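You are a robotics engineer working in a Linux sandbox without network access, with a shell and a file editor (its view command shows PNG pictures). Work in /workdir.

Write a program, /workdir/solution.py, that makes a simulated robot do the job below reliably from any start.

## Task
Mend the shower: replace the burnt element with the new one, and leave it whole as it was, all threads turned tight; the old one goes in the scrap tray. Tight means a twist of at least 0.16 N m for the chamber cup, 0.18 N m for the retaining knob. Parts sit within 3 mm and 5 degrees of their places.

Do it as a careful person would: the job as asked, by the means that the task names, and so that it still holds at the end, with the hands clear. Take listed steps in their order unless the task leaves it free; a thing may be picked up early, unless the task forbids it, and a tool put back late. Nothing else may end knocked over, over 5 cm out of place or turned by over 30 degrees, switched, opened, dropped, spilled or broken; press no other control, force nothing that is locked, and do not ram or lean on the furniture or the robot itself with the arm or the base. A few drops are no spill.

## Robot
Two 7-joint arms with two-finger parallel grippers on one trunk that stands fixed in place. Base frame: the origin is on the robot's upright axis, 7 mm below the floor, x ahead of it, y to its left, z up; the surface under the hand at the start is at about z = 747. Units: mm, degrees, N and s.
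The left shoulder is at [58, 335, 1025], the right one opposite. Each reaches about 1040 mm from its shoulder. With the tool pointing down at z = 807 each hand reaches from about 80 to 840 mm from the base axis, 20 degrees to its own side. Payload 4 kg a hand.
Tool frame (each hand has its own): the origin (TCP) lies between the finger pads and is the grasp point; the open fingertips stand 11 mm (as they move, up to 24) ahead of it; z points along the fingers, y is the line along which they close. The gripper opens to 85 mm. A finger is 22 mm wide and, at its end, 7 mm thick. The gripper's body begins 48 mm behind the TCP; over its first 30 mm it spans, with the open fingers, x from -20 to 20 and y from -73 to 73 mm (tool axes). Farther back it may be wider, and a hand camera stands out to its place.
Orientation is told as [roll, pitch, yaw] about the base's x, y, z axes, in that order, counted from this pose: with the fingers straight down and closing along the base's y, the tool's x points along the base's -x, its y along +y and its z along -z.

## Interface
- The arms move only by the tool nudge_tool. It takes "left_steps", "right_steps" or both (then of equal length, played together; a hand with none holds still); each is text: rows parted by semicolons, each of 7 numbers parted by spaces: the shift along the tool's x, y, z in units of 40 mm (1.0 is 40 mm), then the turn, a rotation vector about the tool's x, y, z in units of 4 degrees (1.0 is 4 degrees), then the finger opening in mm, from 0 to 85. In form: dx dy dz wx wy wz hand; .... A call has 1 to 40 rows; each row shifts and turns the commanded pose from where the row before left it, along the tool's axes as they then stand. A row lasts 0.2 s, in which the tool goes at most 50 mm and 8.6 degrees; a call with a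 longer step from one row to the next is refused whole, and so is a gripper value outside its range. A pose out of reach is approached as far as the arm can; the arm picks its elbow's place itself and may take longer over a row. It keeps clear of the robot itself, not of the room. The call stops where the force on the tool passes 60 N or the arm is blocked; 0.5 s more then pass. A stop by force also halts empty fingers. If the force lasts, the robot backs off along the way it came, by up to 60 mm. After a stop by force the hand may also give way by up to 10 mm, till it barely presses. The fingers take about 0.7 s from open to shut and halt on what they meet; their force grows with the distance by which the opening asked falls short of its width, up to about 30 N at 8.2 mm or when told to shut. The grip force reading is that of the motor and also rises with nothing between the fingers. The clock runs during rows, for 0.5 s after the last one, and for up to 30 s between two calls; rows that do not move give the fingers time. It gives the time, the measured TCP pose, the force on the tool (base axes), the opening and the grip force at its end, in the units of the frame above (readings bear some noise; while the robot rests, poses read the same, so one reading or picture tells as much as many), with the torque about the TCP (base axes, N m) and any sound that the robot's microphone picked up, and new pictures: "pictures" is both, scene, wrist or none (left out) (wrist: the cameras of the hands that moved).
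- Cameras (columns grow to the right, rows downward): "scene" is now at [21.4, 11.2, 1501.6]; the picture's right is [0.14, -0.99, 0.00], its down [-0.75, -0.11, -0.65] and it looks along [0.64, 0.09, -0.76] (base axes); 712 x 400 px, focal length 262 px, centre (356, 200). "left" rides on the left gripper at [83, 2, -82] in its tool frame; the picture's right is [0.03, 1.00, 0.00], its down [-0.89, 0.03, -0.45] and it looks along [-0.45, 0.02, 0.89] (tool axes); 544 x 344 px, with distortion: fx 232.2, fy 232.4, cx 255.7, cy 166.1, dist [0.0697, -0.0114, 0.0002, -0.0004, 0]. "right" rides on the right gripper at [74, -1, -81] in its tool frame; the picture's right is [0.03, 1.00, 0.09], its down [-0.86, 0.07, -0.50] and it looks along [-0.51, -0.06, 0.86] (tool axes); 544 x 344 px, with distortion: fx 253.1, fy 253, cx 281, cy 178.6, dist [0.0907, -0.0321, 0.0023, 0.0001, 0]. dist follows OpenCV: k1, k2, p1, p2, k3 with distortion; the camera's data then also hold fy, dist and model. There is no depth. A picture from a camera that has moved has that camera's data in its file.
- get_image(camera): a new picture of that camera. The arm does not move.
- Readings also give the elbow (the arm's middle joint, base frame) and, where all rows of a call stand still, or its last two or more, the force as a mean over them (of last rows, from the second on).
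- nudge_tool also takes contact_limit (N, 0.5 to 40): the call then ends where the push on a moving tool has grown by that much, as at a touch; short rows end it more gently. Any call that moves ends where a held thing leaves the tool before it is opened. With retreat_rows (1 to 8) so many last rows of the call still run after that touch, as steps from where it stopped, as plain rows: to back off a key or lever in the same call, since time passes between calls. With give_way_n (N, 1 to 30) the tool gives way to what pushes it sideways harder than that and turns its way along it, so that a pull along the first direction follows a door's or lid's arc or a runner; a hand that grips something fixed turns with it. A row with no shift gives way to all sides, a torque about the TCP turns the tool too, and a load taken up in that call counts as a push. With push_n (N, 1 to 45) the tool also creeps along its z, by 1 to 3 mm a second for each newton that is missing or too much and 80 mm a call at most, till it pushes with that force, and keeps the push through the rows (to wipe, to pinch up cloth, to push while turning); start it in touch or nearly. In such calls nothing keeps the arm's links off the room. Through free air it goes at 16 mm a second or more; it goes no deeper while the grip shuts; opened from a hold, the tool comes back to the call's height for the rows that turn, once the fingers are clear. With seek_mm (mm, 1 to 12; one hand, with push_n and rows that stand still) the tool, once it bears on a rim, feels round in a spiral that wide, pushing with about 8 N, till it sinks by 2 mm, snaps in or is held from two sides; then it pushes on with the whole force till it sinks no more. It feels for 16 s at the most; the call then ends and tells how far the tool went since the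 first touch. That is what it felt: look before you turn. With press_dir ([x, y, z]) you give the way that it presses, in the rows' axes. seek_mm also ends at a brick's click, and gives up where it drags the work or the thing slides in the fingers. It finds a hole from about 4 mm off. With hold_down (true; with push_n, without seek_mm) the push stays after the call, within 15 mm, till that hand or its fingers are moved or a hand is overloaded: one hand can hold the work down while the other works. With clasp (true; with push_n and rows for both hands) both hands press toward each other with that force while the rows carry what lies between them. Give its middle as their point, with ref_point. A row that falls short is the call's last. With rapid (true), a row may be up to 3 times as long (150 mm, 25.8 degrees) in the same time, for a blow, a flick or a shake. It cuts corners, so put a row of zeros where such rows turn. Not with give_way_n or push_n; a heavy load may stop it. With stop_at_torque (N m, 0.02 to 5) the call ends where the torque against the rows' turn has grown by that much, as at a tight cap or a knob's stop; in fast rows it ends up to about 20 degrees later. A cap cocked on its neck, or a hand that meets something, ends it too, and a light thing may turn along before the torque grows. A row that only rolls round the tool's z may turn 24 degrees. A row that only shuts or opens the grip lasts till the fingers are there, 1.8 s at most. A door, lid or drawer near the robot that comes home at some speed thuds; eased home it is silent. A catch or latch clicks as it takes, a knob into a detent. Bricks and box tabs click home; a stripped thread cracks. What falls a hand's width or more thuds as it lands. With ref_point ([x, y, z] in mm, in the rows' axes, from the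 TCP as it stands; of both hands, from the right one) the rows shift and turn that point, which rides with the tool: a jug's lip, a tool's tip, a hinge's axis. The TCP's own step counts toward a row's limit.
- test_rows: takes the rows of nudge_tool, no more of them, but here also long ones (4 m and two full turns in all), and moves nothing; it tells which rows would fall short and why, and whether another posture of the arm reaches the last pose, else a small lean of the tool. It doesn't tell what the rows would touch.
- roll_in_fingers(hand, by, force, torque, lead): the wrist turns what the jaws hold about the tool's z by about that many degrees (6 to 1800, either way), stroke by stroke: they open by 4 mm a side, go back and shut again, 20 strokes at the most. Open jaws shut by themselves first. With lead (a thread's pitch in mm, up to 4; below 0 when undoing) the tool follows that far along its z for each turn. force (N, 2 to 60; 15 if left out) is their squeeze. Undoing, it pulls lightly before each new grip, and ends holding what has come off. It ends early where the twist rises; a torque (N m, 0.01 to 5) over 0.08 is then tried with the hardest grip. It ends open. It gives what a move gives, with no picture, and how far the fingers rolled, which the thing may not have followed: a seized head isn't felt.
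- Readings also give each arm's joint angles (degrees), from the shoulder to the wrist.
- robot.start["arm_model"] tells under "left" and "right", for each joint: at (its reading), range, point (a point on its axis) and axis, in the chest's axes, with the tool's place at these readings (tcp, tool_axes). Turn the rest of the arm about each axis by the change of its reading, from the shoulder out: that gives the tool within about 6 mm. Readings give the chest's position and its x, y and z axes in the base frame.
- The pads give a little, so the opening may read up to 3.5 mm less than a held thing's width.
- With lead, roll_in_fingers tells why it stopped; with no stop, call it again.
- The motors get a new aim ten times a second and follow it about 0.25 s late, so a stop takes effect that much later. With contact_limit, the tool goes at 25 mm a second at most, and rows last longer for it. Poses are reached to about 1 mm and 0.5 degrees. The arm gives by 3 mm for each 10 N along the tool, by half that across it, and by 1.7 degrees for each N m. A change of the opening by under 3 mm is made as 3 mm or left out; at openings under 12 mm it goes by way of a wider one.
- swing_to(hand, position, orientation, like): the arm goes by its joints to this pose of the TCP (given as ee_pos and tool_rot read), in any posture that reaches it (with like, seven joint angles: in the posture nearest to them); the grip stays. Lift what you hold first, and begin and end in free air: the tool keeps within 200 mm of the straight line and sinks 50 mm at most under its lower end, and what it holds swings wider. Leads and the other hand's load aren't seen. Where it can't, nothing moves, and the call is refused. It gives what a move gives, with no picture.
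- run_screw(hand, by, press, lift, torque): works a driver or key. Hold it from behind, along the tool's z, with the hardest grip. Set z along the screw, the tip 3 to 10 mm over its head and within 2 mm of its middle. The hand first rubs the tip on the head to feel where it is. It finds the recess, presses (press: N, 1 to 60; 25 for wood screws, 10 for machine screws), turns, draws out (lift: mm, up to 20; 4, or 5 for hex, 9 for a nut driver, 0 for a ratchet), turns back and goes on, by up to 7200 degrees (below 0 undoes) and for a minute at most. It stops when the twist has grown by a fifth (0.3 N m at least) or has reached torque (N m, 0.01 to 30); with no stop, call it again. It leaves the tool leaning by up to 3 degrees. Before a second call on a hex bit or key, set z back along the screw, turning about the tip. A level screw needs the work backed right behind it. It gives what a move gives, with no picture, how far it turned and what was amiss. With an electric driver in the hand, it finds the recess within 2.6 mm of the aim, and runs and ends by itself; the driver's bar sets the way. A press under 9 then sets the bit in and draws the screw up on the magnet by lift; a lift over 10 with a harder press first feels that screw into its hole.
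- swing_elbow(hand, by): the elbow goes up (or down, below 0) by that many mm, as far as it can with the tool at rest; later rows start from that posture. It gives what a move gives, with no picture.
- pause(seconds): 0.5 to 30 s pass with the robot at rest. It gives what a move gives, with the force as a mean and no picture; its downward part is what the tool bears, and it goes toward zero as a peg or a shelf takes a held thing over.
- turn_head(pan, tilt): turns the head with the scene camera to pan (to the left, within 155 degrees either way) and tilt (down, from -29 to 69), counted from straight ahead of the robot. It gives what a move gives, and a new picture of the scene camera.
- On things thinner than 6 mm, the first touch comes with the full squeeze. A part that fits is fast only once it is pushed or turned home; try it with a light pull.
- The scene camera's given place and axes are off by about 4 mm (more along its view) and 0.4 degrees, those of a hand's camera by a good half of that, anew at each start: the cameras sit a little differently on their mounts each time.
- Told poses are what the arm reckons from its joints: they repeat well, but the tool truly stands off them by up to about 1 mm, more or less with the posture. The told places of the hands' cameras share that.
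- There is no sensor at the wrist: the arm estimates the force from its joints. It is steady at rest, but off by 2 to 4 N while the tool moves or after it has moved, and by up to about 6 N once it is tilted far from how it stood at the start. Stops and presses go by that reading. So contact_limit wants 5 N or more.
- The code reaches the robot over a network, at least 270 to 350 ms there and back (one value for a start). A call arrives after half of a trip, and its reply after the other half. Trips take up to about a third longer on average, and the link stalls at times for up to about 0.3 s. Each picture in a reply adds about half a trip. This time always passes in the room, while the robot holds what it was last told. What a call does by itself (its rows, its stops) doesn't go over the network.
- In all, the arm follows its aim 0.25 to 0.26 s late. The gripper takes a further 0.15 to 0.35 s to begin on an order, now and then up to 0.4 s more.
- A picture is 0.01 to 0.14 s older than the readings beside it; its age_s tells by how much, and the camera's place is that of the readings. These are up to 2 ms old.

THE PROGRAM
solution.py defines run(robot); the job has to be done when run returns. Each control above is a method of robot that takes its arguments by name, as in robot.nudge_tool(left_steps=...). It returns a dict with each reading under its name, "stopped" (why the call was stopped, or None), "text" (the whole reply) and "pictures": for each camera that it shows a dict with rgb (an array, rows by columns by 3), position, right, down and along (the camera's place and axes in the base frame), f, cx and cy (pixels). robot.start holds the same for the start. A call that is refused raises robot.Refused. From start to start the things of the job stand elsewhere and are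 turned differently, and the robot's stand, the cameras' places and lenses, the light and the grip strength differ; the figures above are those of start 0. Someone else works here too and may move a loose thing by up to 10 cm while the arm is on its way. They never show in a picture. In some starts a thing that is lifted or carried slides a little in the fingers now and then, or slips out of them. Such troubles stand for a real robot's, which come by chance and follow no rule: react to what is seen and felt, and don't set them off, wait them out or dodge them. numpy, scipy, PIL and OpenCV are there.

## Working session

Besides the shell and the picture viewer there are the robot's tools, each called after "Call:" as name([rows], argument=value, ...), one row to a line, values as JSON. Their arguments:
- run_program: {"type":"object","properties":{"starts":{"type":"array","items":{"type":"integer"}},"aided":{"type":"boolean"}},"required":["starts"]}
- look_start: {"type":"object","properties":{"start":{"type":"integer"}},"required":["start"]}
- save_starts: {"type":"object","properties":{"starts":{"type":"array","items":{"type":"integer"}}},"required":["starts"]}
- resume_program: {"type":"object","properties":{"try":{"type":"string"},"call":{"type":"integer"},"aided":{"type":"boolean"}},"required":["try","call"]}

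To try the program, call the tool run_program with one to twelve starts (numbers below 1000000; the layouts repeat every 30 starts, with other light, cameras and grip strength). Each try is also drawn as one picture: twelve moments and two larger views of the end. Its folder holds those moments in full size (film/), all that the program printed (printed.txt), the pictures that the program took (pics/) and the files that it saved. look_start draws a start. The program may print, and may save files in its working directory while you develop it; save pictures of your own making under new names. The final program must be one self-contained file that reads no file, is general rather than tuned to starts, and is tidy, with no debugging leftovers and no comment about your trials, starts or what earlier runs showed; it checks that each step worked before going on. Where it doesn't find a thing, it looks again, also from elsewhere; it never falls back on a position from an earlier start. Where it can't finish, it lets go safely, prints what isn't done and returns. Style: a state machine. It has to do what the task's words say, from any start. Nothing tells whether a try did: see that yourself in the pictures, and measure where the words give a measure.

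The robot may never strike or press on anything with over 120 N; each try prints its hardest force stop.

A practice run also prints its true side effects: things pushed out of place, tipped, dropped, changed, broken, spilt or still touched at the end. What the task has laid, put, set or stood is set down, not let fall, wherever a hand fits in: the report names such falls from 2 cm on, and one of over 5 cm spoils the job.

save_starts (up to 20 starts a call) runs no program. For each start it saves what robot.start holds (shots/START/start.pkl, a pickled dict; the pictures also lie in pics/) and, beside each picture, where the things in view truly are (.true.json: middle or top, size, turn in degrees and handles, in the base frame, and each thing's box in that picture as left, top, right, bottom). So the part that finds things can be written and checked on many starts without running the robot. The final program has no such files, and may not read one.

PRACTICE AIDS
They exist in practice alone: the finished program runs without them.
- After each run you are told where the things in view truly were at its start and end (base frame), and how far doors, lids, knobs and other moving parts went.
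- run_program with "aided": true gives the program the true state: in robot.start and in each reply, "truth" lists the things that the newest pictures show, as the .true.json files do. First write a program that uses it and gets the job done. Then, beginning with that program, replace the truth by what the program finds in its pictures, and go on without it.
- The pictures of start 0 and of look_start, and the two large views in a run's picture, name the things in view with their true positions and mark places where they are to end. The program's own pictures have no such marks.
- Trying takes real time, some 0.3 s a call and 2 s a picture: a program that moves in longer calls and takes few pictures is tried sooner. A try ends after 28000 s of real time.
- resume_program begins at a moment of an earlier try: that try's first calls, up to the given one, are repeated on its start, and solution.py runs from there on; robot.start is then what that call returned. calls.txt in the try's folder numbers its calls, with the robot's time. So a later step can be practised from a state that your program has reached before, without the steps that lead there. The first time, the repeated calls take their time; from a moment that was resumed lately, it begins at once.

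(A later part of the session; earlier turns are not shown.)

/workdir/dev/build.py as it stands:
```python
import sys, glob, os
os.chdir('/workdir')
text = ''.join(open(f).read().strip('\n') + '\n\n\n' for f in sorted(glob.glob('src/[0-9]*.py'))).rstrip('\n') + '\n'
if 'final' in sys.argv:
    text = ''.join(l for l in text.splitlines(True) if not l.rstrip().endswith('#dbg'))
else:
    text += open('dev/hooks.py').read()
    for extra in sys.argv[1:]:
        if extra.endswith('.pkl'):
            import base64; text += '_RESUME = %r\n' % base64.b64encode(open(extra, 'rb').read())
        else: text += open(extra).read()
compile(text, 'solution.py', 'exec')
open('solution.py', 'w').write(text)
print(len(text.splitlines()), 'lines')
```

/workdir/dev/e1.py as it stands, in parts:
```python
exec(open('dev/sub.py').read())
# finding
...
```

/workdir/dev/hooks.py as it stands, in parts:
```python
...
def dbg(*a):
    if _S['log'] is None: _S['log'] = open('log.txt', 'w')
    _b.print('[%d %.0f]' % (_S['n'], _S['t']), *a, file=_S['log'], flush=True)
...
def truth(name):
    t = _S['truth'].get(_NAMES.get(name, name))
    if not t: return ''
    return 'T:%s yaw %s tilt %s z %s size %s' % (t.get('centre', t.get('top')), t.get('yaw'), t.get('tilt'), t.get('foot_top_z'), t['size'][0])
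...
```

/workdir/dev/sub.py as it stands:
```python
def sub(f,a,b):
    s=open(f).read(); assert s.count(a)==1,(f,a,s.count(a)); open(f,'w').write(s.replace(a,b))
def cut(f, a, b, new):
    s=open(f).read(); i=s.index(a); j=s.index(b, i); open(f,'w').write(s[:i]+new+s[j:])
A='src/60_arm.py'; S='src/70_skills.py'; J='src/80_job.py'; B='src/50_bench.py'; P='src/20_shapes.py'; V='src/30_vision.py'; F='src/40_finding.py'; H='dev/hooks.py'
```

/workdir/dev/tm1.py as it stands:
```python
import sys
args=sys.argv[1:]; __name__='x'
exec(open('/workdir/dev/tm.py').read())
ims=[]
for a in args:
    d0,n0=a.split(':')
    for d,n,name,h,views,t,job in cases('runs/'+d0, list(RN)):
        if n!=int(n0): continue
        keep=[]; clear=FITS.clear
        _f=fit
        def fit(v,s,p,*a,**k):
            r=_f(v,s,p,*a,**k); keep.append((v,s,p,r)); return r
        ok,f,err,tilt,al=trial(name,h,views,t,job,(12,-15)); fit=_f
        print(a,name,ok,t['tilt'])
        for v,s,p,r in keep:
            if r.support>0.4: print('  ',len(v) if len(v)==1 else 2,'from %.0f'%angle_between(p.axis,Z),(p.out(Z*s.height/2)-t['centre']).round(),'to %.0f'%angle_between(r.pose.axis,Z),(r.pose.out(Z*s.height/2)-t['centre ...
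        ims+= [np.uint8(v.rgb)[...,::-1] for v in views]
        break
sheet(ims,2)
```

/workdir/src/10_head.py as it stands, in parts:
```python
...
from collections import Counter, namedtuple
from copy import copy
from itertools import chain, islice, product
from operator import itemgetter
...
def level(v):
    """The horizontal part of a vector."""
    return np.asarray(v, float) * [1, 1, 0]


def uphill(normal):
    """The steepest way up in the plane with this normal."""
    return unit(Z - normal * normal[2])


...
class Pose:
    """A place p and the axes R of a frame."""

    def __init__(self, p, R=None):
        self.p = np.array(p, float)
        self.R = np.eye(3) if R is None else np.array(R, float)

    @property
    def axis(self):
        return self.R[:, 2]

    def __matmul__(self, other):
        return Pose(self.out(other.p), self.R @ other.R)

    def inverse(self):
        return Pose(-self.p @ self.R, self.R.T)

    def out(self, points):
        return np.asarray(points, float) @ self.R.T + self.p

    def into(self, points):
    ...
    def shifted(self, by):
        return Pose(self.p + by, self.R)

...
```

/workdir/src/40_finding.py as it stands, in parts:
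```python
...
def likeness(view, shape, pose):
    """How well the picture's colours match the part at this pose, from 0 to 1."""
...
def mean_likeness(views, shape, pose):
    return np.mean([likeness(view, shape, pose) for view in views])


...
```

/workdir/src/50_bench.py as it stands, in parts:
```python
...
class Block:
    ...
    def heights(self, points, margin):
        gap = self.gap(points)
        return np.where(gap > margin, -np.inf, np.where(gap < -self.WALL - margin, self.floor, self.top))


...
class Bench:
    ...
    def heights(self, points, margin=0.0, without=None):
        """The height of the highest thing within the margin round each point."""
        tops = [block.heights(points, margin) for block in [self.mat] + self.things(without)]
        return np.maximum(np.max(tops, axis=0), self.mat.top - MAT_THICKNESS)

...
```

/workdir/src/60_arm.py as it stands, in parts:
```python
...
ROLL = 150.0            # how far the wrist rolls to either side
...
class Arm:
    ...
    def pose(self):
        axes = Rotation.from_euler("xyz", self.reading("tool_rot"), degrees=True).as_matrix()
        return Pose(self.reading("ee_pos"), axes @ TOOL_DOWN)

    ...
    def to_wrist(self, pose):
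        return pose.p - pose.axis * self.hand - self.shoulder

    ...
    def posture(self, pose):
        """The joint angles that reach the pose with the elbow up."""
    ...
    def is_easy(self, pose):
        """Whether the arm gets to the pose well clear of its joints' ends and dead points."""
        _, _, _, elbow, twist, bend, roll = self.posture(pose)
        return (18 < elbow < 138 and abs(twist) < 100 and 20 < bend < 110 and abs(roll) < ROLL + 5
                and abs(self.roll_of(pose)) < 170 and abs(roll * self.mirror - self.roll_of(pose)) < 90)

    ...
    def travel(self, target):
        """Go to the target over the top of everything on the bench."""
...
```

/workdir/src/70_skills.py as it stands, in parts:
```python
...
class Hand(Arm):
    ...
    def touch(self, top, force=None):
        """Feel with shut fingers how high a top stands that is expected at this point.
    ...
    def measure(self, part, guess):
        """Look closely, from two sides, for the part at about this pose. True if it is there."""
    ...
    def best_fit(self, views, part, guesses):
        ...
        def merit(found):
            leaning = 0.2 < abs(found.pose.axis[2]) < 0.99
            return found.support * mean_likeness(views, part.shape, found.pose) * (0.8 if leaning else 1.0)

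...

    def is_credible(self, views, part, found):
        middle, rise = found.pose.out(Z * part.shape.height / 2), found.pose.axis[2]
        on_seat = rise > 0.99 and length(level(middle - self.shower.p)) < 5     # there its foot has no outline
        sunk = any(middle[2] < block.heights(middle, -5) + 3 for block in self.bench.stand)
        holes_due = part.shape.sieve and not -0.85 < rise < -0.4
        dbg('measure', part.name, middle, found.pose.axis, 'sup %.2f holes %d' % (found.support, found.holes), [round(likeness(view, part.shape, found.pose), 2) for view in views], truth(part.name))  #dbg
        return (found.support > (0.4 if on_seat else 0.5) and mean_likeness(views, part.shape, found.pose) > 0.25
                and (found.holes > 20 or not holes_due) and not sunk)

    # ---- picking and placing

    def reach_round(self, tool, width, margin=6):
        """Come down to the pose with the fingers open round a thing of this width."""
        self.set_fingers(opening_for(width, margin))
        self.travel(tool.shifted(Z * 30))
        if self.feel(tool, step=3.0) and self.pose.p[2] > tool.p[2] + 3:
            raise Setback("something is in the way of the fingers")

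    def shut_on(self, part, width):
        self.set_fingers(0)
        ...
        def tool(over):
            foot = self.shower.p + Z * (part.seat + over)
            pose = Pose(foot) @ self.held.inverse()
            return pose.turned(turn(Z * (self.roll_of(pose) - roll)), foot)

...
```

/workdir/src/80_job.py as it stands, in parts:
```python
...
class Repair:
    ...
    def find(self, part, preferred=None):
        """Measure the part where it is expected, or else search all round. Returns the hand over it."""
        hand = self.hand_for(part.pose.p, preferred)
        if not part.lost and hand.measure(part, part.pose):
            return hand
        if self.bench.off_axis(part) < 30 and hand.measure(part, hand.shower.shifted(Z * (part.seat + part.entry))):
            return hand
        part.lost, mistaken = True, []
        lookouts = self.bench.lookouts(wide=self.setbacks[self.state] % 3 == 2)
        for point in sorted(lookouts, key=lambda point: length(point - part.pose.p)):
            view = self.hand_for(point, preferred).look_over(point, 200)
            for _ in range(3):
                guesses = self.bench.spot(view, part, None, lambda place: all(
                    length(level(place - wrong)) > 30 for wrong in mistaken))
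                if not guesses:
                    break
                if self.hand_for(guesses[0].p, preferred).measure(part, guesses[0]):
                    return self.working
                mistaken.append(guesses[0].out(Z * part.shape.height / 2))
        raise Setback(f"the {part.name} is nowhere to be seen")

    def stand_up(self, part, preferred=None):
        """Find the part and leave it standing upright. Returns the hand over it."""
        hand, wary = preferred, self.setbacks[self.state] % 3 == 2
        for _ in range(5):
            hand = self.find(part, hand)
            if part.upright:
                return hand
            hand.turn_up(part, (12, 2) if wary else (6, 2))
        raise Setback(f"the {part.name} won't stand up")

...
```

```bash
cd /workdir && python3 dev/tm1.py 032_start149:171 2>&1 | cut -c1-120 | tail -14
```

```text
032_start149:171 cup False 0
   1 from 22 [-3. -2. 10.] to 24 [-4. -3.  6.] sup 0.52 like 0.48
   1 from 22 [-3. -2. 10.] to 24 [-4. -3.  6.] sup 0.52 like 0.48
   1 from 90 [12. 37. 23.] to 72 [13. 35. 30.] sup 0.48 like 0.52
   1 from 90 [34. 16. 23.] to 85 [35. 19. 29.] sup 0.45 like 0.51
   1 from 22 [ 4.  5. 10.] to 34 [ 1.  9. 20.] sup 0.57 like 0.44
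   1 from 22 [ 0.  1. 10.] to 15 [1. 1. 9.] sup 0.44 like 0.44
   1 from 0 [12. 28. 38.] to 2 [14. 32. 43.] sup 0.49 like 0.47
   1 from 0 [ 1. -4.  0.] to 3 [0. 0. 7.] sup 0.51 like 0.45
   2 from 24 [-3. -2.  9.] to 18 [-2. -1. 11.] sup 0.41 like 0.46
   2 from 34 [-1.  3. 13.] to 34 [-3. -0. 10.] sup 0.47 like 0.44
```

View /workdir/pics/m.png

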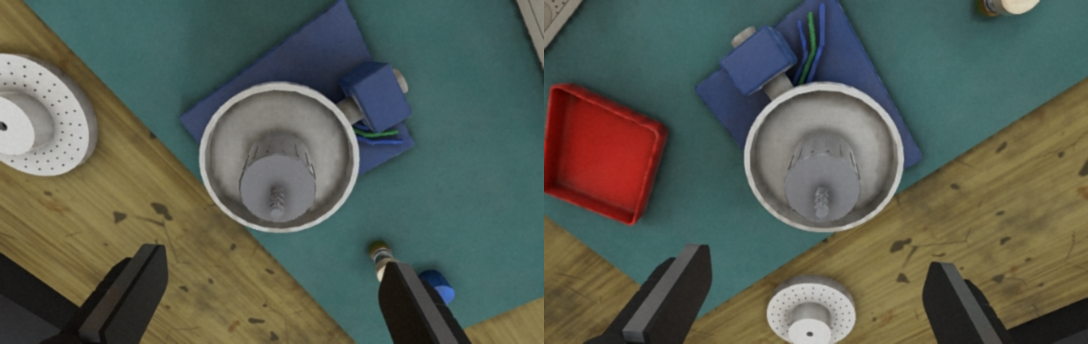

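Call:
resume_program(try="032_start146", call=101, aided=true)

```text
start 146: the program ran to its end; ended at 629 s after 161 calls; force stops 0; side effects: the hand isn't clear of shower plate; picture: runs/033_start146/film.png
truly, at the start (base frame, mm): spray plate middle [581.0, 13.0, 848.0], turned -101.0 degrees; new element middle [589.0, -103.0, 759.0], turned -101.0 degrees; retaining knob middle [581.0, 13.0, 883.0], turned -101.0 degrees; scrap tray top [711.0, 226.0, 749.0], turned -107.0 degrees; scrap tray middle [711.0, 226.0, 755.0], turned -107.0 degrees; clamped shower body middle [602.0, 9.0, 786.0], turned -101.0 degrees
truly, at the end (base frame, mm): spray plate middle [342.0, -139.0, 771.0], turned 61.0 degrees; new element middle [581.0, 13.0, 834.0], turned -88.0 degrees; chamber cup middle [342.0, -139.0, 775.0], turned 61.0 degrees; retaining knob middle [342.0, -139.0, 807.0], turned 62.0 degrees; burnt element middle [704.0, 228.0, 773.0], turned -147.0 degrees; scrap tray top [711.0, 226.0, 749.0], turned -107.0 degrees; clamped shower body middle [603.0, 9.0, 786.0], turned -101.0 degrees
clear_away: the fingers missed the cover
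close_shower: the left arm was stopped: out of reach
freeing the left hand: the left arm was stopped: out of reach
freeing the left hand: the left arm was stopped: out of reach
freeing the left hand: the left arm was stopped: out of reach
close_shower: the left arm was stopped: out of reach
freeing the left hand: the left arm was stopped: out of reach
freeing the left hand: the left arm was stopped: out of reach
freeing the left hand: the left arm was stopped: out of reach
close_shower: the left arm was stopped: out of reach
freeing the left hand: the left arm was stopped: out of reach
freeing the left hand: the left arm was stopped: out of reach
freeing the left hand: the left arm was stopped: out of reach
close_shower: the left arm was stopped: out of reach
freeing the left hand: the left arm was stopped: out of reach
freeing the left hand: the left arm was stopped: out of reach
freeing the left hand: the left arm was stopped: out of reach
close_shower: the left arm was stopped: out of reach
freeing the left hand: the left arm was stopped: out of reach
freeing the left hand: the left arm was stopped: out of reach
freeing the left hand: the left arm was stopped: out of reach
close_shower: the left arm was stopped: out of reach
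freeing the left hand: the left arm was stopped: out of reach
freeing the left hand: the left arm was stopped: out of reach
freeing the left hand: the left arm was stopped: out of reach
close_shower: the left arm was stopped: out of reach
freeing the left hand: the left arm was stopped: out of reach
freeing the left hand: the left arm was stopped: out of reach
freeing the left hand: the left arm was stopped: out of reach
close_shower: the left arm was stopped: out of reach
freeing the left hand: the left arm was stopped: out of reach
freeing the left hand: the left arm was stopped: out of reach
freeing the left hand: the left arm was stopped: out of reach
Not done: leave the shower closed and tight
t=629 calls=161
```

```bash
cd /workdir && dev/l 033 | head -22 | cut -c1-210; n=$(grep -n "PRINT close_shower" runs/033_start146/log.txt | head -1 | cut -d: -f1); sed -n "$((n-14)),$((n+9))p" runs/033_start146/log.txt | grep -v "track\|get_image" | cut -c1-420
```

```text
[0 0] STATE clear_away
[7 292] measure cover [581.33  13.09 839.55] [0. 0. 1.] sup 0.77 holes 0 [0.43, 0.45] T:[418.0, -99.0, 754.0] yaw 167.0 tilt 131 z [726.0, 781.0] size 34.0
[11 303] measure cover [581.26  13.26 838.75] [0. 0. 1.] sup 0.77 holes 0 [0.45, 0.45] T:[418.0, -99.0, 754.0] yaw 167.0 tilt 131 z [726.0, 781.0] size 34.0
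[15 314] measure cover [581.2   13.21 839.11] [0. 0. 1.] sup 0.76 holes 0 [0.44, 0.44] T:[418.0, -99.0, 754.0] yaw 167.0 tilt 131 z [726.0, 781.0] size 34.0
[19 324] measure cover [581.41  13.23 839.04] [0. 0. 1.] sup 0.77 holes 0 [0.43, 0.44] T:[418.0, -99.0, 754.0] yaw 167.0 tilt 131 z [726.0, 781.0] size 34.0
[23 335] measure cover [581.25  13.12 839.03] [0. 0. 1.] sup 0.79 holes 0 [0.44, 0.42] T:[418.0, -99.0, 754.0] yaw 167.0 tilt 131 z [726.0, 781.0] size 34.0
[27 346] measure cover [581.4   13.3  838.75] [0. 0. 1.] sup 0.76 holes 0 [0.45, 0.45] T:[418.0, -99.0, 754.0] yaw 167.0 tilt 131 z [726.0, 781.0] size 34.0
[34 365] measure cover [ 403.04 -113.8   773.42] [ 0.56  0.52 -0.64] sup 0.85 holes 0 [0.62, 0.5] T:[418.0, -99.0, 754.0] yaw 167.0 tilt 131 z [726.0, 781.0] size 34.0
[34 365] turn_up 6 width 17 tool axis [-0.47 -0.44 -0.77] x [-0.68  0.73  0.  ] goal [ 0.55 -0.17  0.82] [36. 59.  0. 62.  5. 98. 96.]
[38 382] shut cover w-width 9.6 off [-0.4  20.69 67.79]
[38 382] PRINT clear_away: the fingers missed the cover
[42 395] STATE clear_away
[42 395] STATE open_shower
[46 404] see_shower [0.25 0.08 1.47] sup 1.00 holes 0 T:[603.0, 8.0, 786.0] yaw -101.0 tilt 0 z [745.0, 826.0] size 157.0
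[46 404] shows char [np.float32(0.71825063), np.float32(0.7749911)]
[46 404] STATE scrap_burnt_element
[50 409] see_shower [0.06 0.06 1.27] sup 1.00 holes 0 T:[603.0, 8.0, 786.0] yaw -101.0 tilt 0 z [745.0, 826.0] size 157.0
[50 409] shows char [np.float32(0.8010757), np.float32(0.7744162)]
[54 421] shut burnt element w-width -0.9 off [-0.38 -0.34 24.14]
[57 426] tray [704.28 228.83 763.19] [61.9  57.09] True T:[711.0, 226.0, 755.0] yaw -107.0 tilt 0 z [745.0, 766.0] size 123.0
[59 431] hold burnt element T: off(tool) [ 0.02  0.56 -0.94] tilt 0/0
[62 439] set_down burnt element dz -2.2
[114 565]   . nudge l 11 {'contact_limit': 6.0} p [419.7, -97.6, 828.2] r [45.1, -0.2, 135.2] F [-0.1, 0.5, 2.0] Tz 0.01 w 36.8 0.0 j [38, 57, 19, 77, -59, 80, 49] 
[115 566]   . nudge l 1  p [421.3, -97.7, 831.3] r [45.0, 0.1, 135.3] F [0.0, -0.2, 6.2] Tz -0.04 w 15.2 32.9 j [38, 57, 19, 77, -59, 80, 49] 
[115 566] shut cover w-width -1.6 off [ -2.07 -22.52  68.95]
[116 575]   . nudge l 26  p [317.1, -147.1, 845.3] r [-54.4, 0.4, 104.9] F [1.2, -3.0, 2.1] Tz 0.43 w 15.2 32.9 j [93, 54, 8, 87, 52, 66, -46] 
[117 575] hold cover T: off(tool) [ 0.21  1.93 -5.01] tilt 38/35
[118 576]   . nudge l 1  p [317.7, -147.2, 844.9] r [-54.4, 0.2, 105.1] F [1.6, -2.9, 1.0] Tz 0.41 w 15.2 33.0 j [93, 55, 8, 86, 52, 66, -46] 
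[119 581]   . nudge l 21 {'contact_limit': 6.0} p [317.2, -147.6, 814.4] r [-55.1, 0.4, 105.2] F [1.2, -2.6, 2.8] Tz 0.38 w 15.2 32.9 j [94, 58, 9, 86, 52, 65, -49] CONTACT
[120 583]   . nudge l 7 {'contact_limit': 6.0} p [317.7, -147.8, 814.2] r [-55.0, 0.4, 105.3] F [1.5, -0.2, 3.1] Tz 0.0 w 15.2 32.9 j [94, 58, 9, 86, 52, 65, -49] CONTACT
[120 583] set_down cover dz -3.8
[121 584]   . nudge l 1  p [317.5, -147.0, 814.2] r [-54.6, 0.3, 105.3] F [0.5, -1.7, 2.2] Tz 0.24 w 35.2 0.8 j [93, 58, 9, 86, 52, 65, -49] 
[122 586]   . nudge l 3  p [307.3, -150.4, 821.7] r [-54.6, 0.3, 105.3] F [1.1, -2.1, 1.6] Tz 0.33 w 35.2 0.4 j [93, 58, 6, 85, 52, 67, -49]  left hand out of reach, approached as far as the arm can: row 2 (row 2: the arm would meet the other arm; short by 10.0 mm and 0.0 degrees)
[122 586] PRINT close_shower: the left arm was stopped: out of reach
[123 587]   . nudge l 1  p [307.2, -150.3, 821.6] r [-54.6, 0.3, 105.3] F [1.4, -1.9, 1.3] Tz 0.32 w 55.2 0.8 j [93, 58, 6, 85, 52, 67, -49] 
[124 588]   . nudge l 3  p [307.3, -150.3, 821.6] r [-54.6, 0.3, 105.3] F [1.1, -1.9, 1.2] Tz 0.31 w 55.2 0.1 j [93, 58, 6, 85, 52, 67, -49]  left hand out of reach, approached as far as the arm can: row 1 (row 1: the arm would meet the other arm; short by 12.0 mm and 0.0 degrees)
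[124 588] PRINT freeing the left hand: the left arm was stopped: out of reach
[125 589]   . nudge l 22  p [307.0, -150.2, 824.9] r [-54.6, 0.3, 105.3] F [1.2, -2.8, 1.1] Tz 0.44 w 55.2 0.1 j [93, 57, 6, 85, 52, 67, -49]  left hand out of reach, approached as far as the arm can: row 1 (row 1: the arm would meet the other arm; short by 23.0 mm and 0.0 degrees)
[125 589] PRINT freeing the left hand: the left arm was stopped: out of reach
[126 590]   . nudge l 6  p [307.0, -150.1, 824.6] r [-54.6, 0.3, 105.3] F [1.3, -2.8, 1.1] Tz 0.44 w 55.2 0.1 j [93, 57, 6, 85, 52, 67, -49]  left hand out of reach, approached as far as the arm can: row 1 (row 1: the arm would meet the other arm; short by 34.0 mm and 0.0 degrees)
[126 590] PRINT freeing the left hand: the left arm was stopped: out of reach
[126 590] STATE close_shower
[127 591]   . nudge l 17  p [307.0, -150.1, 824.6] r [-54.6, 0.3, 105.3] F [1.5, -2.9, 1.0] Tz 0.45 w 55.2 0.0 j [93, 57, 6, 85, 52, 67, -49]  left hand out of reach, approached as far as the arm can: row 1 (row 1: the arm would meet the other arm; short by 34.0 mm and 0.0 degrees)
```

```bash
cd /workdir && cat > /tmp/e.py <<'EOF'
exec(open('dev/sub.py').read())
sub('src/10_head.py', 'from copy import copy\n', 'from contextlib import suppress\nfrom copy import copy\n')
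sub('src/10_head.py', '''    def __matmul__(self''', '''    @property
    def leaning(self):
        """Whether the axis is neither plumb nor level."""
        return 0.2 < abs(self.axis[2]) < 0.99

    def __matmul__(self''')
sub(S, '''            leaning = 0.2 < abs(found.pose.axis[2]) < 0.99
            return found.support * mean_likeness(views, part.shape, found.pose) * (0.8 if leaning else 1.0)''',
'''            return found.support * mean_likeness(views, part.shape, found.pose) * (0.8 if found.pose.leaning else 1)''')
cut(S, '    def is_credible(', '    # ---- picking and placing', '''    def is_credible(self, views, part, found):
        middle = found.pose.out(Z * part.shape.height / 2)
        sunk = any(middle[2] < block.heights(middle, -5) + 3 for block in self.bench.stand)
        holes_due = part.shape.sieve and not -0.85 < found.pose.axis[2] < -0.4
        dbg('measure', part.name, middle, found.pose.axis, 'sup %.2f holes %d' % (found.support, found.holes), [round(likeness(view, part.shape, found.pose), 2) for view in views], truth(part.name))  #dbg
        return (found.support > (0.6 if found.pose.leaning else 0.5) and (found.holes > 20 or not holes_due)
                and mean_likeness(views, part.shape, found.pose) > 0.25 and not sunk)

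    def find_on_seat(self, part):
        """True if the part has fallen onto its seat. The cup hardly shows against the bowl, so it is felt for."""
        seated = self.shower.shifted(Z * (part.seat + part.entry / 2))
        if part.name == "cup":
            with suppress(Setback):
                top = seated.out(Z * part.shape.height)
                part.pose, part.lost = seated.shifted(Z * (self.touch(top) - top[2])), False
                return True
        return self.measure(part, seated)

''')
sub(J, "hand.measure(part, hand.shower.shifted(Z * (part.seat + part.entry)))", "hand.find_on_seat(part)")
sub(A, '''        """Whether the arm gets to the pose well clear of its joints' ends and dead points."""
        _, _, _, elbow, twist, bend, roll = self.posture(pose)
        return (18 < elbow < 138 and abs(twist) < 100 and 20 < bend < 110 and abs(roll) < ROLL + 5
''', '''        """Whether the arm gets to the pose well clear of its joints' ends, its dead points and the other arm."""
        _, _, _, elbow, twist, bend, roll = self.posture(pose)
        across = -self.mirror * (self.shoulder + self.to_wrist(pose))[1]
        return (across < 180 and 18 < elbow < 138 and abs(twist) < 100 and 20 < bend < 110 and abs(roll) < ROLL + 5
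''')
sub(J, '''        hand, wary = preferred, self.setbacks[self.state] % 3 == 2
        for _ in range(5):''', '''        tries = self.setbacks[self.state]
        hand = preferred if tries < 3 else self.hands[tries % 2]
        for _ in range(5):''')
sub(J, "(12, 2) if wary else (6, 2)", "(12, 2) if tries % 3 == 2 else (6, 2)")
EOF
python3 /tmp/e.py && python3 dev/build.py runs/032_start146/state_101.pkl && timeout 550 python3 dev/tg.py 2>&1 | tail -8 | cut -c1-900
```

```text
1855 lines
23 w30 slant35 0.0s []
24 w30 slant45 0.0s []
25 w28 slant0 0.4s []
26 w48 slant5 1.5s []
27 w30 slant35 0.0s []
28 w23 slant0 3.9s []
29 w29 slant36 0.1s []
1 325
```

Call:
resume_program(try="032_start146", call=101, aided=true)

```text
start 146: the program ran to its end; ended at 781 s after 198 calls; force stops 0; side effects: none; picture: runs/034_start146/film.png
truly, at the start (base frame, mm): spray plate middle [581.0, 13.0, 848.0], turned -101.0 degrees; new element middle [589.0, -103.0, 759.0], turned -101.0 degrees; retaining knob middle [581.0, 13.0, 883.0], turned -101.0 degrees; scrap tray top [711.0, 226.0, 749.0], turned -107.0 degrees; scrap tray middle [711.0, 226.0, 755.0], turned -107.0 degrees; clamped shower body middle [602.0, 9.0, 786.0], turned -101.0 degrees
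truly, at the end (base frame, mm): spray plate middle [581.0, 13.0, 848.0], turned -131.0 degrees; retaining knob middle [581.0, 13.0, 883.0], turned -137.0 degrees; burnt element middle [704.0, 229.0, 773.0], turned -147.0 degrees; scrap tray top [711.0, 226.0, 749.0], turned -107.0 degrees; scrap tray middle [711.0, 226.0, 755.0], turned -107.0 degrees
clear_away: the fingers missed the cover
close_shower: the fingers missed the cover
The cover took a twist of 0.52 N m.
The shower is mended.
t=781 calls=198
```

```bash
cd /workdir && grep -B5 "shut cover" runs/034_start146/log.txt | grep -v "track\|get_image" | head -22 | cut -c1-200; python3 dev/build.py runs/032_start161/state_101.pkl
```

```text
[37 383]   . nudge r 1  p [410.1, -115.4, 872.8] r [-0.1, -0.1, 76.5] F [-0.8, -1.0, -0.1] Tz 0.0 w 36.8 0.2 j [34, 26, 3, 108, -2, 45, -133] 
[38 392]   . nudge r 39  p [421.8, -94.8, 865.3] r [-40.4, 0.0, -47.0] F [-0.8, -0.9, 0.3] Tz 0.12 w 36.8 0.2 j [18, 66, -48, 60, 34, 110, 72] 
[39 395]   . nudge r 10 {'contact_limit': 6.0} p [422.1, -94.8, 836.8] r [-40.3, -0.3, -47.0] F [-0.1, 0.0, 2.0] Tz 0.1 w 40.0 0.1 j [18, 68, -47, 61, 35, 106, 72] 
[40 397]   . nudge r 1  p [423.0, -94.5, 838.8] r [-40.0, -0.1, -46.9] F [-1.1, 0.5, 6.9] Tz 0.22 w 26.4 20.7 j [18, 68, -47, 61, 35, 106, 72] 
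[40 397] shut cover w-width 9.6 off [-0.24 20.84 67.74]
--
[113 566]   . nudge l 1  p [403.6, -113.9, 866.2] r [0.0, -0.2, -7.3] F [-0.2, -0.2, 0.1] Tz -0.11 w 36.8 0.1 j [22, 64, -73, 75, 60, 82, 96] 
[114 571]   . nudge l 25  p [416.5, -101.8, 864.6] r [40.9, -0.1, 133.5] F [-0.2, 0.1, 2.1] Tz 0.1 w 36.8 0.1 j [4, 67, -61, 74, 15, 64, -2] 
[115 575]   . nudge l 10 {'contact_limit': 6.0} p [416.8, -101.8, 836.7] r [40.9, 0.3, 133.4] F [-0.3, -0.1, 4.6] Tz -0.06 w 40.0 0.2 j [4, 70, -60, 74, 16, 61, -1] 
[116 577]   . nudge l 1  p [415.9, -102.8, 838.9] r [40.8, 0.4, 133.4] F [-0.8, -0.8, 7.5] Tz -0.1 w 26.0 20.5 j [4, 69, -60, 75, 16, 61, -1] 
[116 577] shut cover w-width 9.2 off [ -1.85 -21.28  67.27]
--
[131 622]   . nudge l 25  p [408.5, -107.8, 865.8] r [41.3, -0.1, 133.4] F [0.1, -0.2, 1.2] Tz -0.06 w 36.8 0.0 j [42, 52, 22, 76, -56, 81, 44] 
[132 624]   . nudge l 11 {'contact_limit': 6.0} p [409.4, -107.8, 857.8] r [41.2, 0.0, 133.3] F [-0.6, 0.4, 2.7] Tz 0.09 w 37.2 0.1 j [42, 53, 22, 76, -56, 81, 45] CONTACT
[133 626]   . nudge l 8 {'contact_limit': 6.0} p [408.0, -108.8, 835.3] r [41.2, 0.0, 133.3] F [-0.5, -1.3, 1.9] Tz -0.14 w 36.8 0.0 j [42, 55, 21, 77, -57, 79, 47] 
[134 628]   . nudge l 1  p [408.7, -108.8, 835.5] r [41.4, 0.1, 133.3] F [0.6, -2.4, 3.3] Tz -0.25 w 15.2 33.1 j [42, 55, 21, 77, -57, 79, 47] 
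[134 628] shut cover w-width -1.6 off [ -0.34 -19.86  64.79]
--
[147 662]   . nudge l 1  p [359.4, -147.1, 888.1] r [0.0, 0.0, -8.9] F [-0.6, -1.0, 0.6] Tz -0.04 w 54.0 0.0 j [32, 54, -55, 73, 43, 74, 102] 
[148 665]   . nudge l 9  p [341.2, -147.2, 850.2] r [0.3, -0.1, 30.6] F [0.3, -0.4, 0.0] Tz -0.07 w 54.0 0.0 j [37, 52, -44, 78, 37, 65, 64] 
[149 668]   . nudge l 10 {'contact_limit': 6.0} p [341.1, -147.3, 820.9] r [-0.1, 0.2, 30.6] F [-0.5, -0.6, 1.3] Tz -0.18 w 54.0 0.0 j [37, 54, -43, 80, 38, 61, 62] 
[150 670]   . nudge l 1  p [340.9, -147.2, 821.0] r [-0.1, 0.2, 30.6] F [-0.6, -0.8, 2.0] Tz -0.18 w 32.4 33.0 j [37, 54, -43, 80, 38, 61, 62] 
1855 lines
```

Call:
resume_program(try="032_start161", call=101, aided=true)

```text
start 161: the program ran to its end; ended at 751 s after 204 calls; force stops 0; side effects: none; picture: runs/035_start161/film.png
truly, at the start (base frame, mm): spray plate middle [656.0, -22.0, 846.0], turned -83.0 degrees; new element middle [664.0, -204.0, 762.0], turned -154.0 degrees; retaining knob middle [656.0, -22.0, 879.0], turned -83.0 degrees; scrap tray top [788.0, 213.0, 752.0], turned 95.0 degrees; clamped shower body middle [677.0, -19.0, 787.0], turned -83.0 degrees
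truly, at the end (base frame, mm): spray plate middle [656.0, -22.0, 846.0], turned -108.0 degrees; new element middle [656.0, -22.0, 833.0], turned 129.0 degrees; retaining knob middle [656.0, -22.0, 879.0], turned -111.0 degrees; burnt element middle [790.0, 212.0, 775.0], turned -9.0 degrees; scrap tray top [788.0, 213.0, 752.0], turned 95.0 degrees
The cover took a twist of 0.58 N m.
The shower is mended.
t=751 calls=204
```

```bash
cd /workdir && cat > /tmp/e.py <<'EOF'
exec(open('dev/sub.py').read())
sub(S, "        self.travel(tool.shifted(Z * 30))\n", "        self.travel(tool.shifted(uphill(tool.R[:, 1]) * 30))\n")
EOF
python3 /tmp/e.py && printf 'def dbg_yaw(h): pass\ndef dbg_hold(h): pass\n' > dev/x_quiet.py && python3 dev/build.py dev/x_quiet.py
```

```text
1856 lines
```

Call:
run_program(starts=[180,181,182,183,184,185,186,187,188,189,190,191])

```text
start 180: the program ran to its end; ended at 1013 s after 396 calls; force stops 0; side effects: none; picture: runs/036_start180/film.png
truly, at the start (base frame, mm): spray plate middle [660.0, 42.0, 859.0], turned -94.0 degrees; new element middle [614.0, -224.0, 772.0], turned -106.0 degrees; retaining knob middle [660.0, 42.0, 894.0], turned -94.0 degrees; scrap tray top [782.0, 272.0, 762.0], turned 49.0 degrees; clamped shower body middle [682.0, 40.0, 798.0], turned -94.0 degrees
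truly, at the end (base frame, mm): spray plate middle [662.0, 41.0, 859.0], turned -101.0 degrees; retaining knob middle [661.0, 41.0, 894.0], turned 138.0 degrees; burnt element middle [781.0, 271.0, 786.0], turned -26.0 degrees; scrap tray top [782.0, 272.0, 762.0], turned 49.0 degrees
The cup took a twist of 0.67 N m.
close_shower: the plate slipped out of the fingers
The knob took a twist of 0.40 N m.
The shower is mended.
t=1013 calls=396

start 181: the program ran to its end; ended at 520 s after 216 calls; force stops 0; side effects: none; picture: runs/036_start181/film.png
truly, at the start (base frame, mm): spray plate middle [681.0, -54.0, 852.0], turned -110.0 degrees; new element middle [642.0, -158.0, 760.0], turned -162.0 degrees; retaining knob middle [681.0, -54.0, 889.0], turned -110.0 degrees; scrap tray top [803.0, 196.0, 750.0], turned 70.0 degrees
truly, at the end (base frame, mm): spray plate middle [681.0, -54.0, 852.0], turned 178.0 degrees; retaining knob middle [681.0, -54.0, 889.0], turned 175.0 degrees; burnt element middle [803.0, 196.0, 775.0], turned -36.0 degrees; scrap tray top [803.0, 196.0, 750.0], turned 70.0 degrees
The cover took a twist of 0.42 N m.
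The shower is mended.
t=520 calls=216

start 182: the program ran to its end; ended at 548 s after 214 calls; force stops 0; side effects: none; picture: runs/036_start182/film.png
truly, at the start (base frame, mm): spray plate middle [623.0, 40.0, 851.0], turned -104.0 degrees; new element middle [595.0, -211.0, 765.0], turned -62.0 degrees; retaining knob middle [623.0, 40.0, 885.0], turned -104.0 degrees; scrap tray top [737.0, 239.0, 755.0], turned 84.0 degrees; clamped shower body middle [644.0, 35.0, 791.0], turned -104.0 degrees
truly, at the end (base frame, mm): spray plate middle [623.0, 40.0, 851.0], turned 151.0 degrees; retaining knob middle [623.0, 40.0, 885.0], turned 146.0 degrees; burnt element middle [737.0, 240.0, 779.0], turned 136.0 degrees; scrap tray top [737.0, 239.0, 755.0], turned 84.0 degrees
The cover took a twist of 0.50 N m.
The shower is mended.
t=548 calls=214

start 183: the program ran to its end; ended at 542 s after 213 calls; force stops 0; side effects: none; picture: runs/036_start183/film.png
truly, at the start (base frame, mm): spray plate middle [640.0, -8.0, 857.0], turned -96.0 degrees; new element middle [537.0, -261.0, 763.0], turned -122.0 degrees; retaining knob middle [640.0, -8.0, 893.0], turned -96.0 degrees; scrap tray top [755.0, 203.0, 757.0], turned 57.0 degrees; clamped shower body middle [662.0, -10.0, 794.0], turned -96.0 degrees
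truly, at the end (base frame, mm): spray plate middle [640.0, -8.0, 857.0], turned 118.0 degrees; new element middle [640.0, -8.0, 843.0], turned -99.0 degrees; retaining knob middle [640.0, -8.0, 893.0], turned 111.0 degrees; burnt element middle [755.0, 204.0, 781.0], turned 144.0 degrees; scrap tray top [755.0, 203.0, 757.0], turned 57.0 degrees
The cover took a twist of 0.53 N m.
The shower is mended.
t=542 calls=213

start 184: the program ran to its end; ended at 1043 s after 399 calls; force stops 0; side effects: none; picture: runs/036_start184/film.png
truly, at the start (base frame, mm): spray plate middle [649.0, -61.0, 845.0], turned -94.0 degrees; new element middle [593.0, -166.0, 762.0], turned -102.0 degrees; retaining knob middle [649.0, -61.0, 878.0], turned -94.0 degrees; scrap tray top [775.0, 147.0, 753.0], turned 91.0 degrees; clamped shower body middle [669.0, -63.0, 787.0], turned -94.0 degrees
truly, at the end (base frame, mm): spray plate middle [650.0, -62.0, 845.0], turned -138.0 degrees; retaining knob middle [649.0, -62.0, 878.0], turned -77.0 degrees; burnt element middle [781.0, 146.0, 775.0], turned 143.0 degrees; scrap tray top [775.0, 147.0, 753.0], turned 91.0 degrees
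The cup took a twist of 0.76 N m.
The knob took a twist of 0.41 N m.
The shower is mended.
t=1043 calls=399

start 185: the program ran to its end; ended at 606 s after 247 calls; force stops 0; side effects: none; picture: runs/036_start185/film.png
truly, at the start (base frame, mm): spray plate middle [665.0, -74.0, 834.0], turned -84.0 degrees; new element middle [629.0, -207.0, 754.0], turned 154.0 degrees; retaining knob middle [665.0, -74.0, 866.0], turned -84.0 degrees; scrap tray top [767.0, 182.0, 746.0], turned -19.0 degrees; clamped shower body middle [684.0, -71.0, 779.0], turned -84.0 degrees
truly, at the end (base frame, mm): spray plate middle [664.0, -73.0, 834.0], turned -11.0 degrees; retaining knob middle [665.0, -74.0, 866.0], turned -40.0 degrees; burnt element middle [763.0, 183.0, 768.0], turned -113.0 degrees; scrap tray top [767.0, 182.0, 746.0], turned -19.0 degrees
close_shower: the cover does not find its way in
The cover took a twist of 0.66 N m.
The shower is mended.
t=606 calls=247

start 186: the program ran to its end; ended at 1023 s after 412 calls; force stops 0; side effects: none; picture: runs/036_start186/film.png
truly, at the start (base frame, mm): spray plate middle [694.0, -49.0, 846.0], turned -67.0 degrees; new element middle [575.0, -214.0, 753.0], turned -170.0 degrees; retaining knob middle [694.0, -49.0, 879.0], turned -67.0 degrees; scrap tray top [765.0, 205.0, 756.0], turned 58.0 degrees
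truly, at the end (base frame, mm): spray plate middle [694.0, -49.0, 846.0], turned -96.0 degrees; retaining knob middle [695.0, -49.0, 879.0], turned 130.0 degrees; burnt element middle [766.0, 205.0, 778.0], turned -98.0 degrees; scrap tray top [766.0, 205.0, 756.0], turned 58.0 degrees
The cup took a twist of 0.40 N m.
The knob took a twist of 0.49 N m.
The shower is mended.
t=1023 calls=412

start 187: the program ran to its end; ended at 543 s after 210 calls; force stops 0; side effects: none; picture: runs/036_start187/film.png
truly, at the start (base frame, mm): spray plate middle [666.0, -18.0, 853.0], turned -78.0 degrees; new element middle [525.0, -170.0, 757.0], turned 162.0 degrees; retaining knob middle [666.0, -18.0, 887.0], turned -78.0 degrees; scrap tray top [735.0, 222.0, 759.0], turned 180.0 degrees; clamped shower body middle [687.0, -13.0, 794.0], turned -78.0 degrees
truly, at the end (base frame, mm): spray plate middle [667.0, -18.0, 853.0], turned 168.0 degrees; retaining knob middle [666.0, -18.0, 887.0], turned 164.0 degrees; burnt element middle [735.0, 221.0, 782.0], turned 72.0 degrees; scrap tray top [736.0, 222.0, 759.0], turned 180.0 degrees
The cover took a twist of 0.62 N m.
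The shower is mended.
t=543 calls=210

start 188: the program ran to its end; ended at 543 s after 212 calls; force stops 0; side effects: none; picture: runs/036_start188/film.png
truly, at the start (base frame, mm): spray plate middle [674.0, 50.0, 846.0], turned -108.0 degrees; new element middle [597.0, -125.0, 756.0], turned -114.0 degrees; retaining knob middle [674.0, 50.0, 883.0], turned -108.0 degrees; scrap tray top [785.0, 286.0, 746.0], turned -7.0 degrees
truly, at the end (base frame, mm): spray plate middle [674.0, 51.0, 846.0], turned -80.0 degrees; retaining knob middle [674.0, 51.0, 883.0], turned -83.0 degrees; burnt element middle [787.0, 285.0, 770.0], turned 129.0 degrees; scrap tray top [785.0, 286.0, 746.0], turned -7.0 degrees
The cover took a twist of 0.48 N m.
The shower is mended.
t=542 calls=212

start 189: the program ran to its end; ended at 935 s after 362 calls; force stops 0; side effects: none; picture: runs/036_start189/film.png
truly, at the start (base frame, mm): spray plate middle [636.0, -45.0, 839.0], turned -76.0 degrees; new element middle [484.0, -208.0, 744.0], turned 166.0 degrees; retaining knob middle [636.0, -45.0, 873.0], turned -76.0 degrees; scrap tray top [706.0, 186.0, 746.0], turned 85.0 degrees; clamped shower body middle [656.0, -40.0, 781.0], turned -76.0 degrees
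truly, at the end (base frame, mm): spray plate middle [635.0, -45.0, 839.0], turned -97.0 degrees; retaining knob middle [636.0, -46.0, 873.0], turned -25.0 degrees; burnt element middle [705.0, 185.0, 769.0], turned -2.0 degrees; scrap tray top [706.0, 186.0, 746.0], turned 85.0 degrees
The cup took a twist of 0.65 N m.
The knob took a twist of 0.42 N m.
The shower is mended.
t=935 calls=362

start 190: the program ran to its end; ended at 528 s after 210 calls; force stops 0; side effects: none; picture: runs/036_start190/film.png
truly, at the start (base frame, mm): spray plate middle [642.0, -81.0, 853.0], turned -70.0 degrees; new element middle [598.0, -318.0, 773.0], turned -169.0 degrees; retaining knob middle [642.0, -81.0, 885.0], turned -70.0 degrees; scrap tray top [764.0, 147.0, 764.0], turned 34.0 degrees; clamped shower body middle [661.0, -74.0, 797.0], turned -70.0 degrees; scrap tray middle [764.0, 147.0, 770.0], turned 34.0 degrees
truly, at the end (base frame, mm): spray plate middle [642.0, -81.0, 853.0], turned 109.0 degrees; retaining knob middle [642.0, -81.0, 885.0], turned 83.0 degrees; burnt element middle [768.0, 145.0, 785.0], turned 168.0 degrees; scrap tray top [764.0, 147.0, 764.0], turned 34.0 degrees
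The cover took a twist of 0.61 N m.
The shower is mended.
t=528 calls=210

start 191: the program ran to its end; ended at 1048 s after 383 calls; force stops 0; side effects: none; picture: runs/036_start191/film.png
truly, at the start (base frame, mm): spray plate middle [656.0, -22.0, 846.0], turned -83.0 degrees; new element middle [664.0, -204.0, 762.0], turned -154.0 degrees; retaining knob middle [656.0, -22.0, 879.0], turned -83.0 degrees; scrap tray top [788.0, 213.0, 752.0], turned 95.0 degrees
truly, at the end (base frame, mm): spray plate middle [657.0, -23.0, 846.0], turned -69.0 degrees; new element middle [656.0, -22.0, 833.0], turned 137.0 degrees; chamber cup middle [656.0, -22.0, 849.0], turned 169.0 degrees; retaining knob middle [656.0, -22.0, 880.0], turned 124.0 degrees; burnt element middle [792.0, 213.0, 775.0], turned -9.0 degrees; scrap tray top [788.0, 213.0, 752.0], turned 95.0 degrees
The cup took a twist of 0.80 N m.
The knob took a twist of 0.61 N m.
The shower is mended.
t=1048 calls=383
```

```bash
cd /workdir && n=$(grep -n "offer cover" runs/036_start185/log.txt | head -1 | cut -d: -f1); sed -n "$((n-14)),$((n+9))p" runs/036_start185/log.txt | grep -v "get_image" | cut -c1-300; grep -h "offer" runs/036_*/log.txt | sed 's/^\[[0-9 ]*\] //' | sort | cut -c1-70 | column -c 220
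```

```text
[153 384]   . nudge r 1  p [445.1, 62.3, 808.9] r [0.2, 0.0, 0.8] F [1.9, -0.4, 0.2] Tz -0.19 w 29.5 36.7 j [16, 64, -64, 81, 58, 71, 96] 
[153 384] shut cover w-width -0.3 off [ 0.1   0.92 37.11]
[154 385]   . nudge r 1  p [445.1, 62.3, 808.9] r [0.2, 0.0, 0.8] F [2.1, -0.1, -0.2] Tz -0.19 w 45.5 0.1 j [16, 64, -64, 81, 58, 71, 96] 
[155 387]   . nudge r 5  p [445.0, 63.0, 809.3] r [0.3, 0.1, -89.5] F [0.2, 0.0, -1.2] Tz 0.06 w 45.5 0.1 j [46, 46, 1, 83, -1, 51, 46] 
[156 388]   . nudge r 1  p [444.5, 62.0, 808.7] r [0.2, 0.1, -89.3] F [0.6, -0.6, -0.9] Tz 0.11 w 45.5 0.0 j [46, 46, 1, 83, -1, 51, 46] 
[156 388]    track [-0.5  -0.3  -0.99] [ 0.1  -0.2   0.16]
[157 390]   . nudge r 1  p [445.2, 61.2, 809.3] r [-0.1, 0.1, -89.3] F [1.7, 0.3, 1.5] Tz -0.12 w 29.5 37.0 j [46, 46, 1, 82, -1, 51, 46] 
[157 390] shut cover w-width -0.3 off [ 1.03 -0.12 37.51]
[158 395]   . nudge r 22  p [665.9, -75.3, 944.9] r [-0.3, 0.3, -7.2] F [0.3, -0.4, -1.6] Tz -0.22 w 29.5 36.9 j [18, 56, -16, 36, 13, 89, 145] 
[158 395]    track [-0.12 -0.28 -0.44] [-0.17  0.22  0.02]
[159 396]   . nudge r 1  p [665.8, -75.3, 945.1] r [-0.2, 0.3, -7.2] F [0.2, -0.3, -1.8] Tz -0.21 w 29.5 36.9 j [18, 56, -16, 36, 13, 89, 145] 
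[159 396]    track [-0.22 -0.28 -0.24] [-0.07  0.21  0.02]
[160 403]   . nudge r 36 {'contact_limit': 6.0} p [666.3, -75.5, 889.8] r [-0.2, 0.3, -7.2] F [-0.3, 0.6, 0.7] Tz -0.02 w 29.5 37.3 j [18, 58, -16, 44, 14, 80, 144] CONTACT
[161 405]   . nudge r 9 {'contact_limit': 6.0} p [666.3, -75.6, 889.8] r [-0.2, 0.3, -7.2] F [-0.1, 0.8, 0.8] Tz -0.09 w 29.5 36.7 j [18, 58, -16, 44, 14, 80, 144] CONTACT
[161 405] offer cover over 11.3 foot off [ 0.   -0.68  0.  ]
[162 422]   . nudge r 8 {'push_n': 8, 'press_dir': [-0.001903812782627001, 0.0018246005755281891, 0.9999965231587716], 'seek_mm': 5} p [660.4, -75.4, 889.4] r [-0.2, -0.4, -7.6] F [0.9, -2.0, 7.2] Tz -0.02 w 29.2 37.0 j [17, 56, -16, 47, 14, 78, 143]  the right tool went since the first touch: [-5.9
[162 422] offer sought cover over 10.9 foot off [-4.97 -0.6   0.  ]
[163 424]   . nudge r 8 {'contact_limit': 6.0} p [659.8, -74.7, 889.5] r [-0.2, -0.1, -7.4] F [1.8, 0.1, 0.0] Tz -0.06 w 29.2 36.7 j [17, 56, -17, 47, 14, 78, 143] CONTACT
[164 426]   . nudge r 8 {'contact_limit': 6.0} p [659.7, -74.2, 889.5] r [-0.2, -0.2, -7.5] F [3.1, -0.2, -0.3] Tz -0.03 w 29.2 36.7 j [17, 56, -17, 47, 14, 78, 143] CONTACT
[165 430]   . nudge r 19 {'contact_limit': 12.0} p [658.3, -72.6, 944.9] r [-0.1, 0.0, -7.4] F [0.5, 1.1, -2.2] Tz -0.1 w 29.2 36.9 j [18, 55, -17, 40, 14, 87, 144] 
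[166 432]   . nudge r 2 {'contact_limit': 12.0} p [658.5, -73.1, 943.6] r [-0.2, 0.1, -22.3] F [1.3, -0.2, -2.8] Tz 0.08 w 29.2 36.8 j [19, 54, -15, 40, 12, 87, 130] 
[167 433]   . nudge r 4 {'contact_limit': 12.0} p [658.6, -73.5, 944.6] r [-0.1, 0.1, 7.8] F [0.3, -0.3, -2.4] Tz 0.0 w 29.2 36.5 j [17, 55, -20, 40, 16, 87, 158] 
[167 433] PRINT close_shower: the cover does not find its way in
[168 436]   . nudge r 11  p [604.3, -273.3, 843.3] r [-0.1, 0.9, -21.9] F [1.5, 0.1, -2.0] Tz -0.08 w 29.2 36.2 j [-2, 45, -15, 80, 12, 58, 144] bash: column: command not found
```

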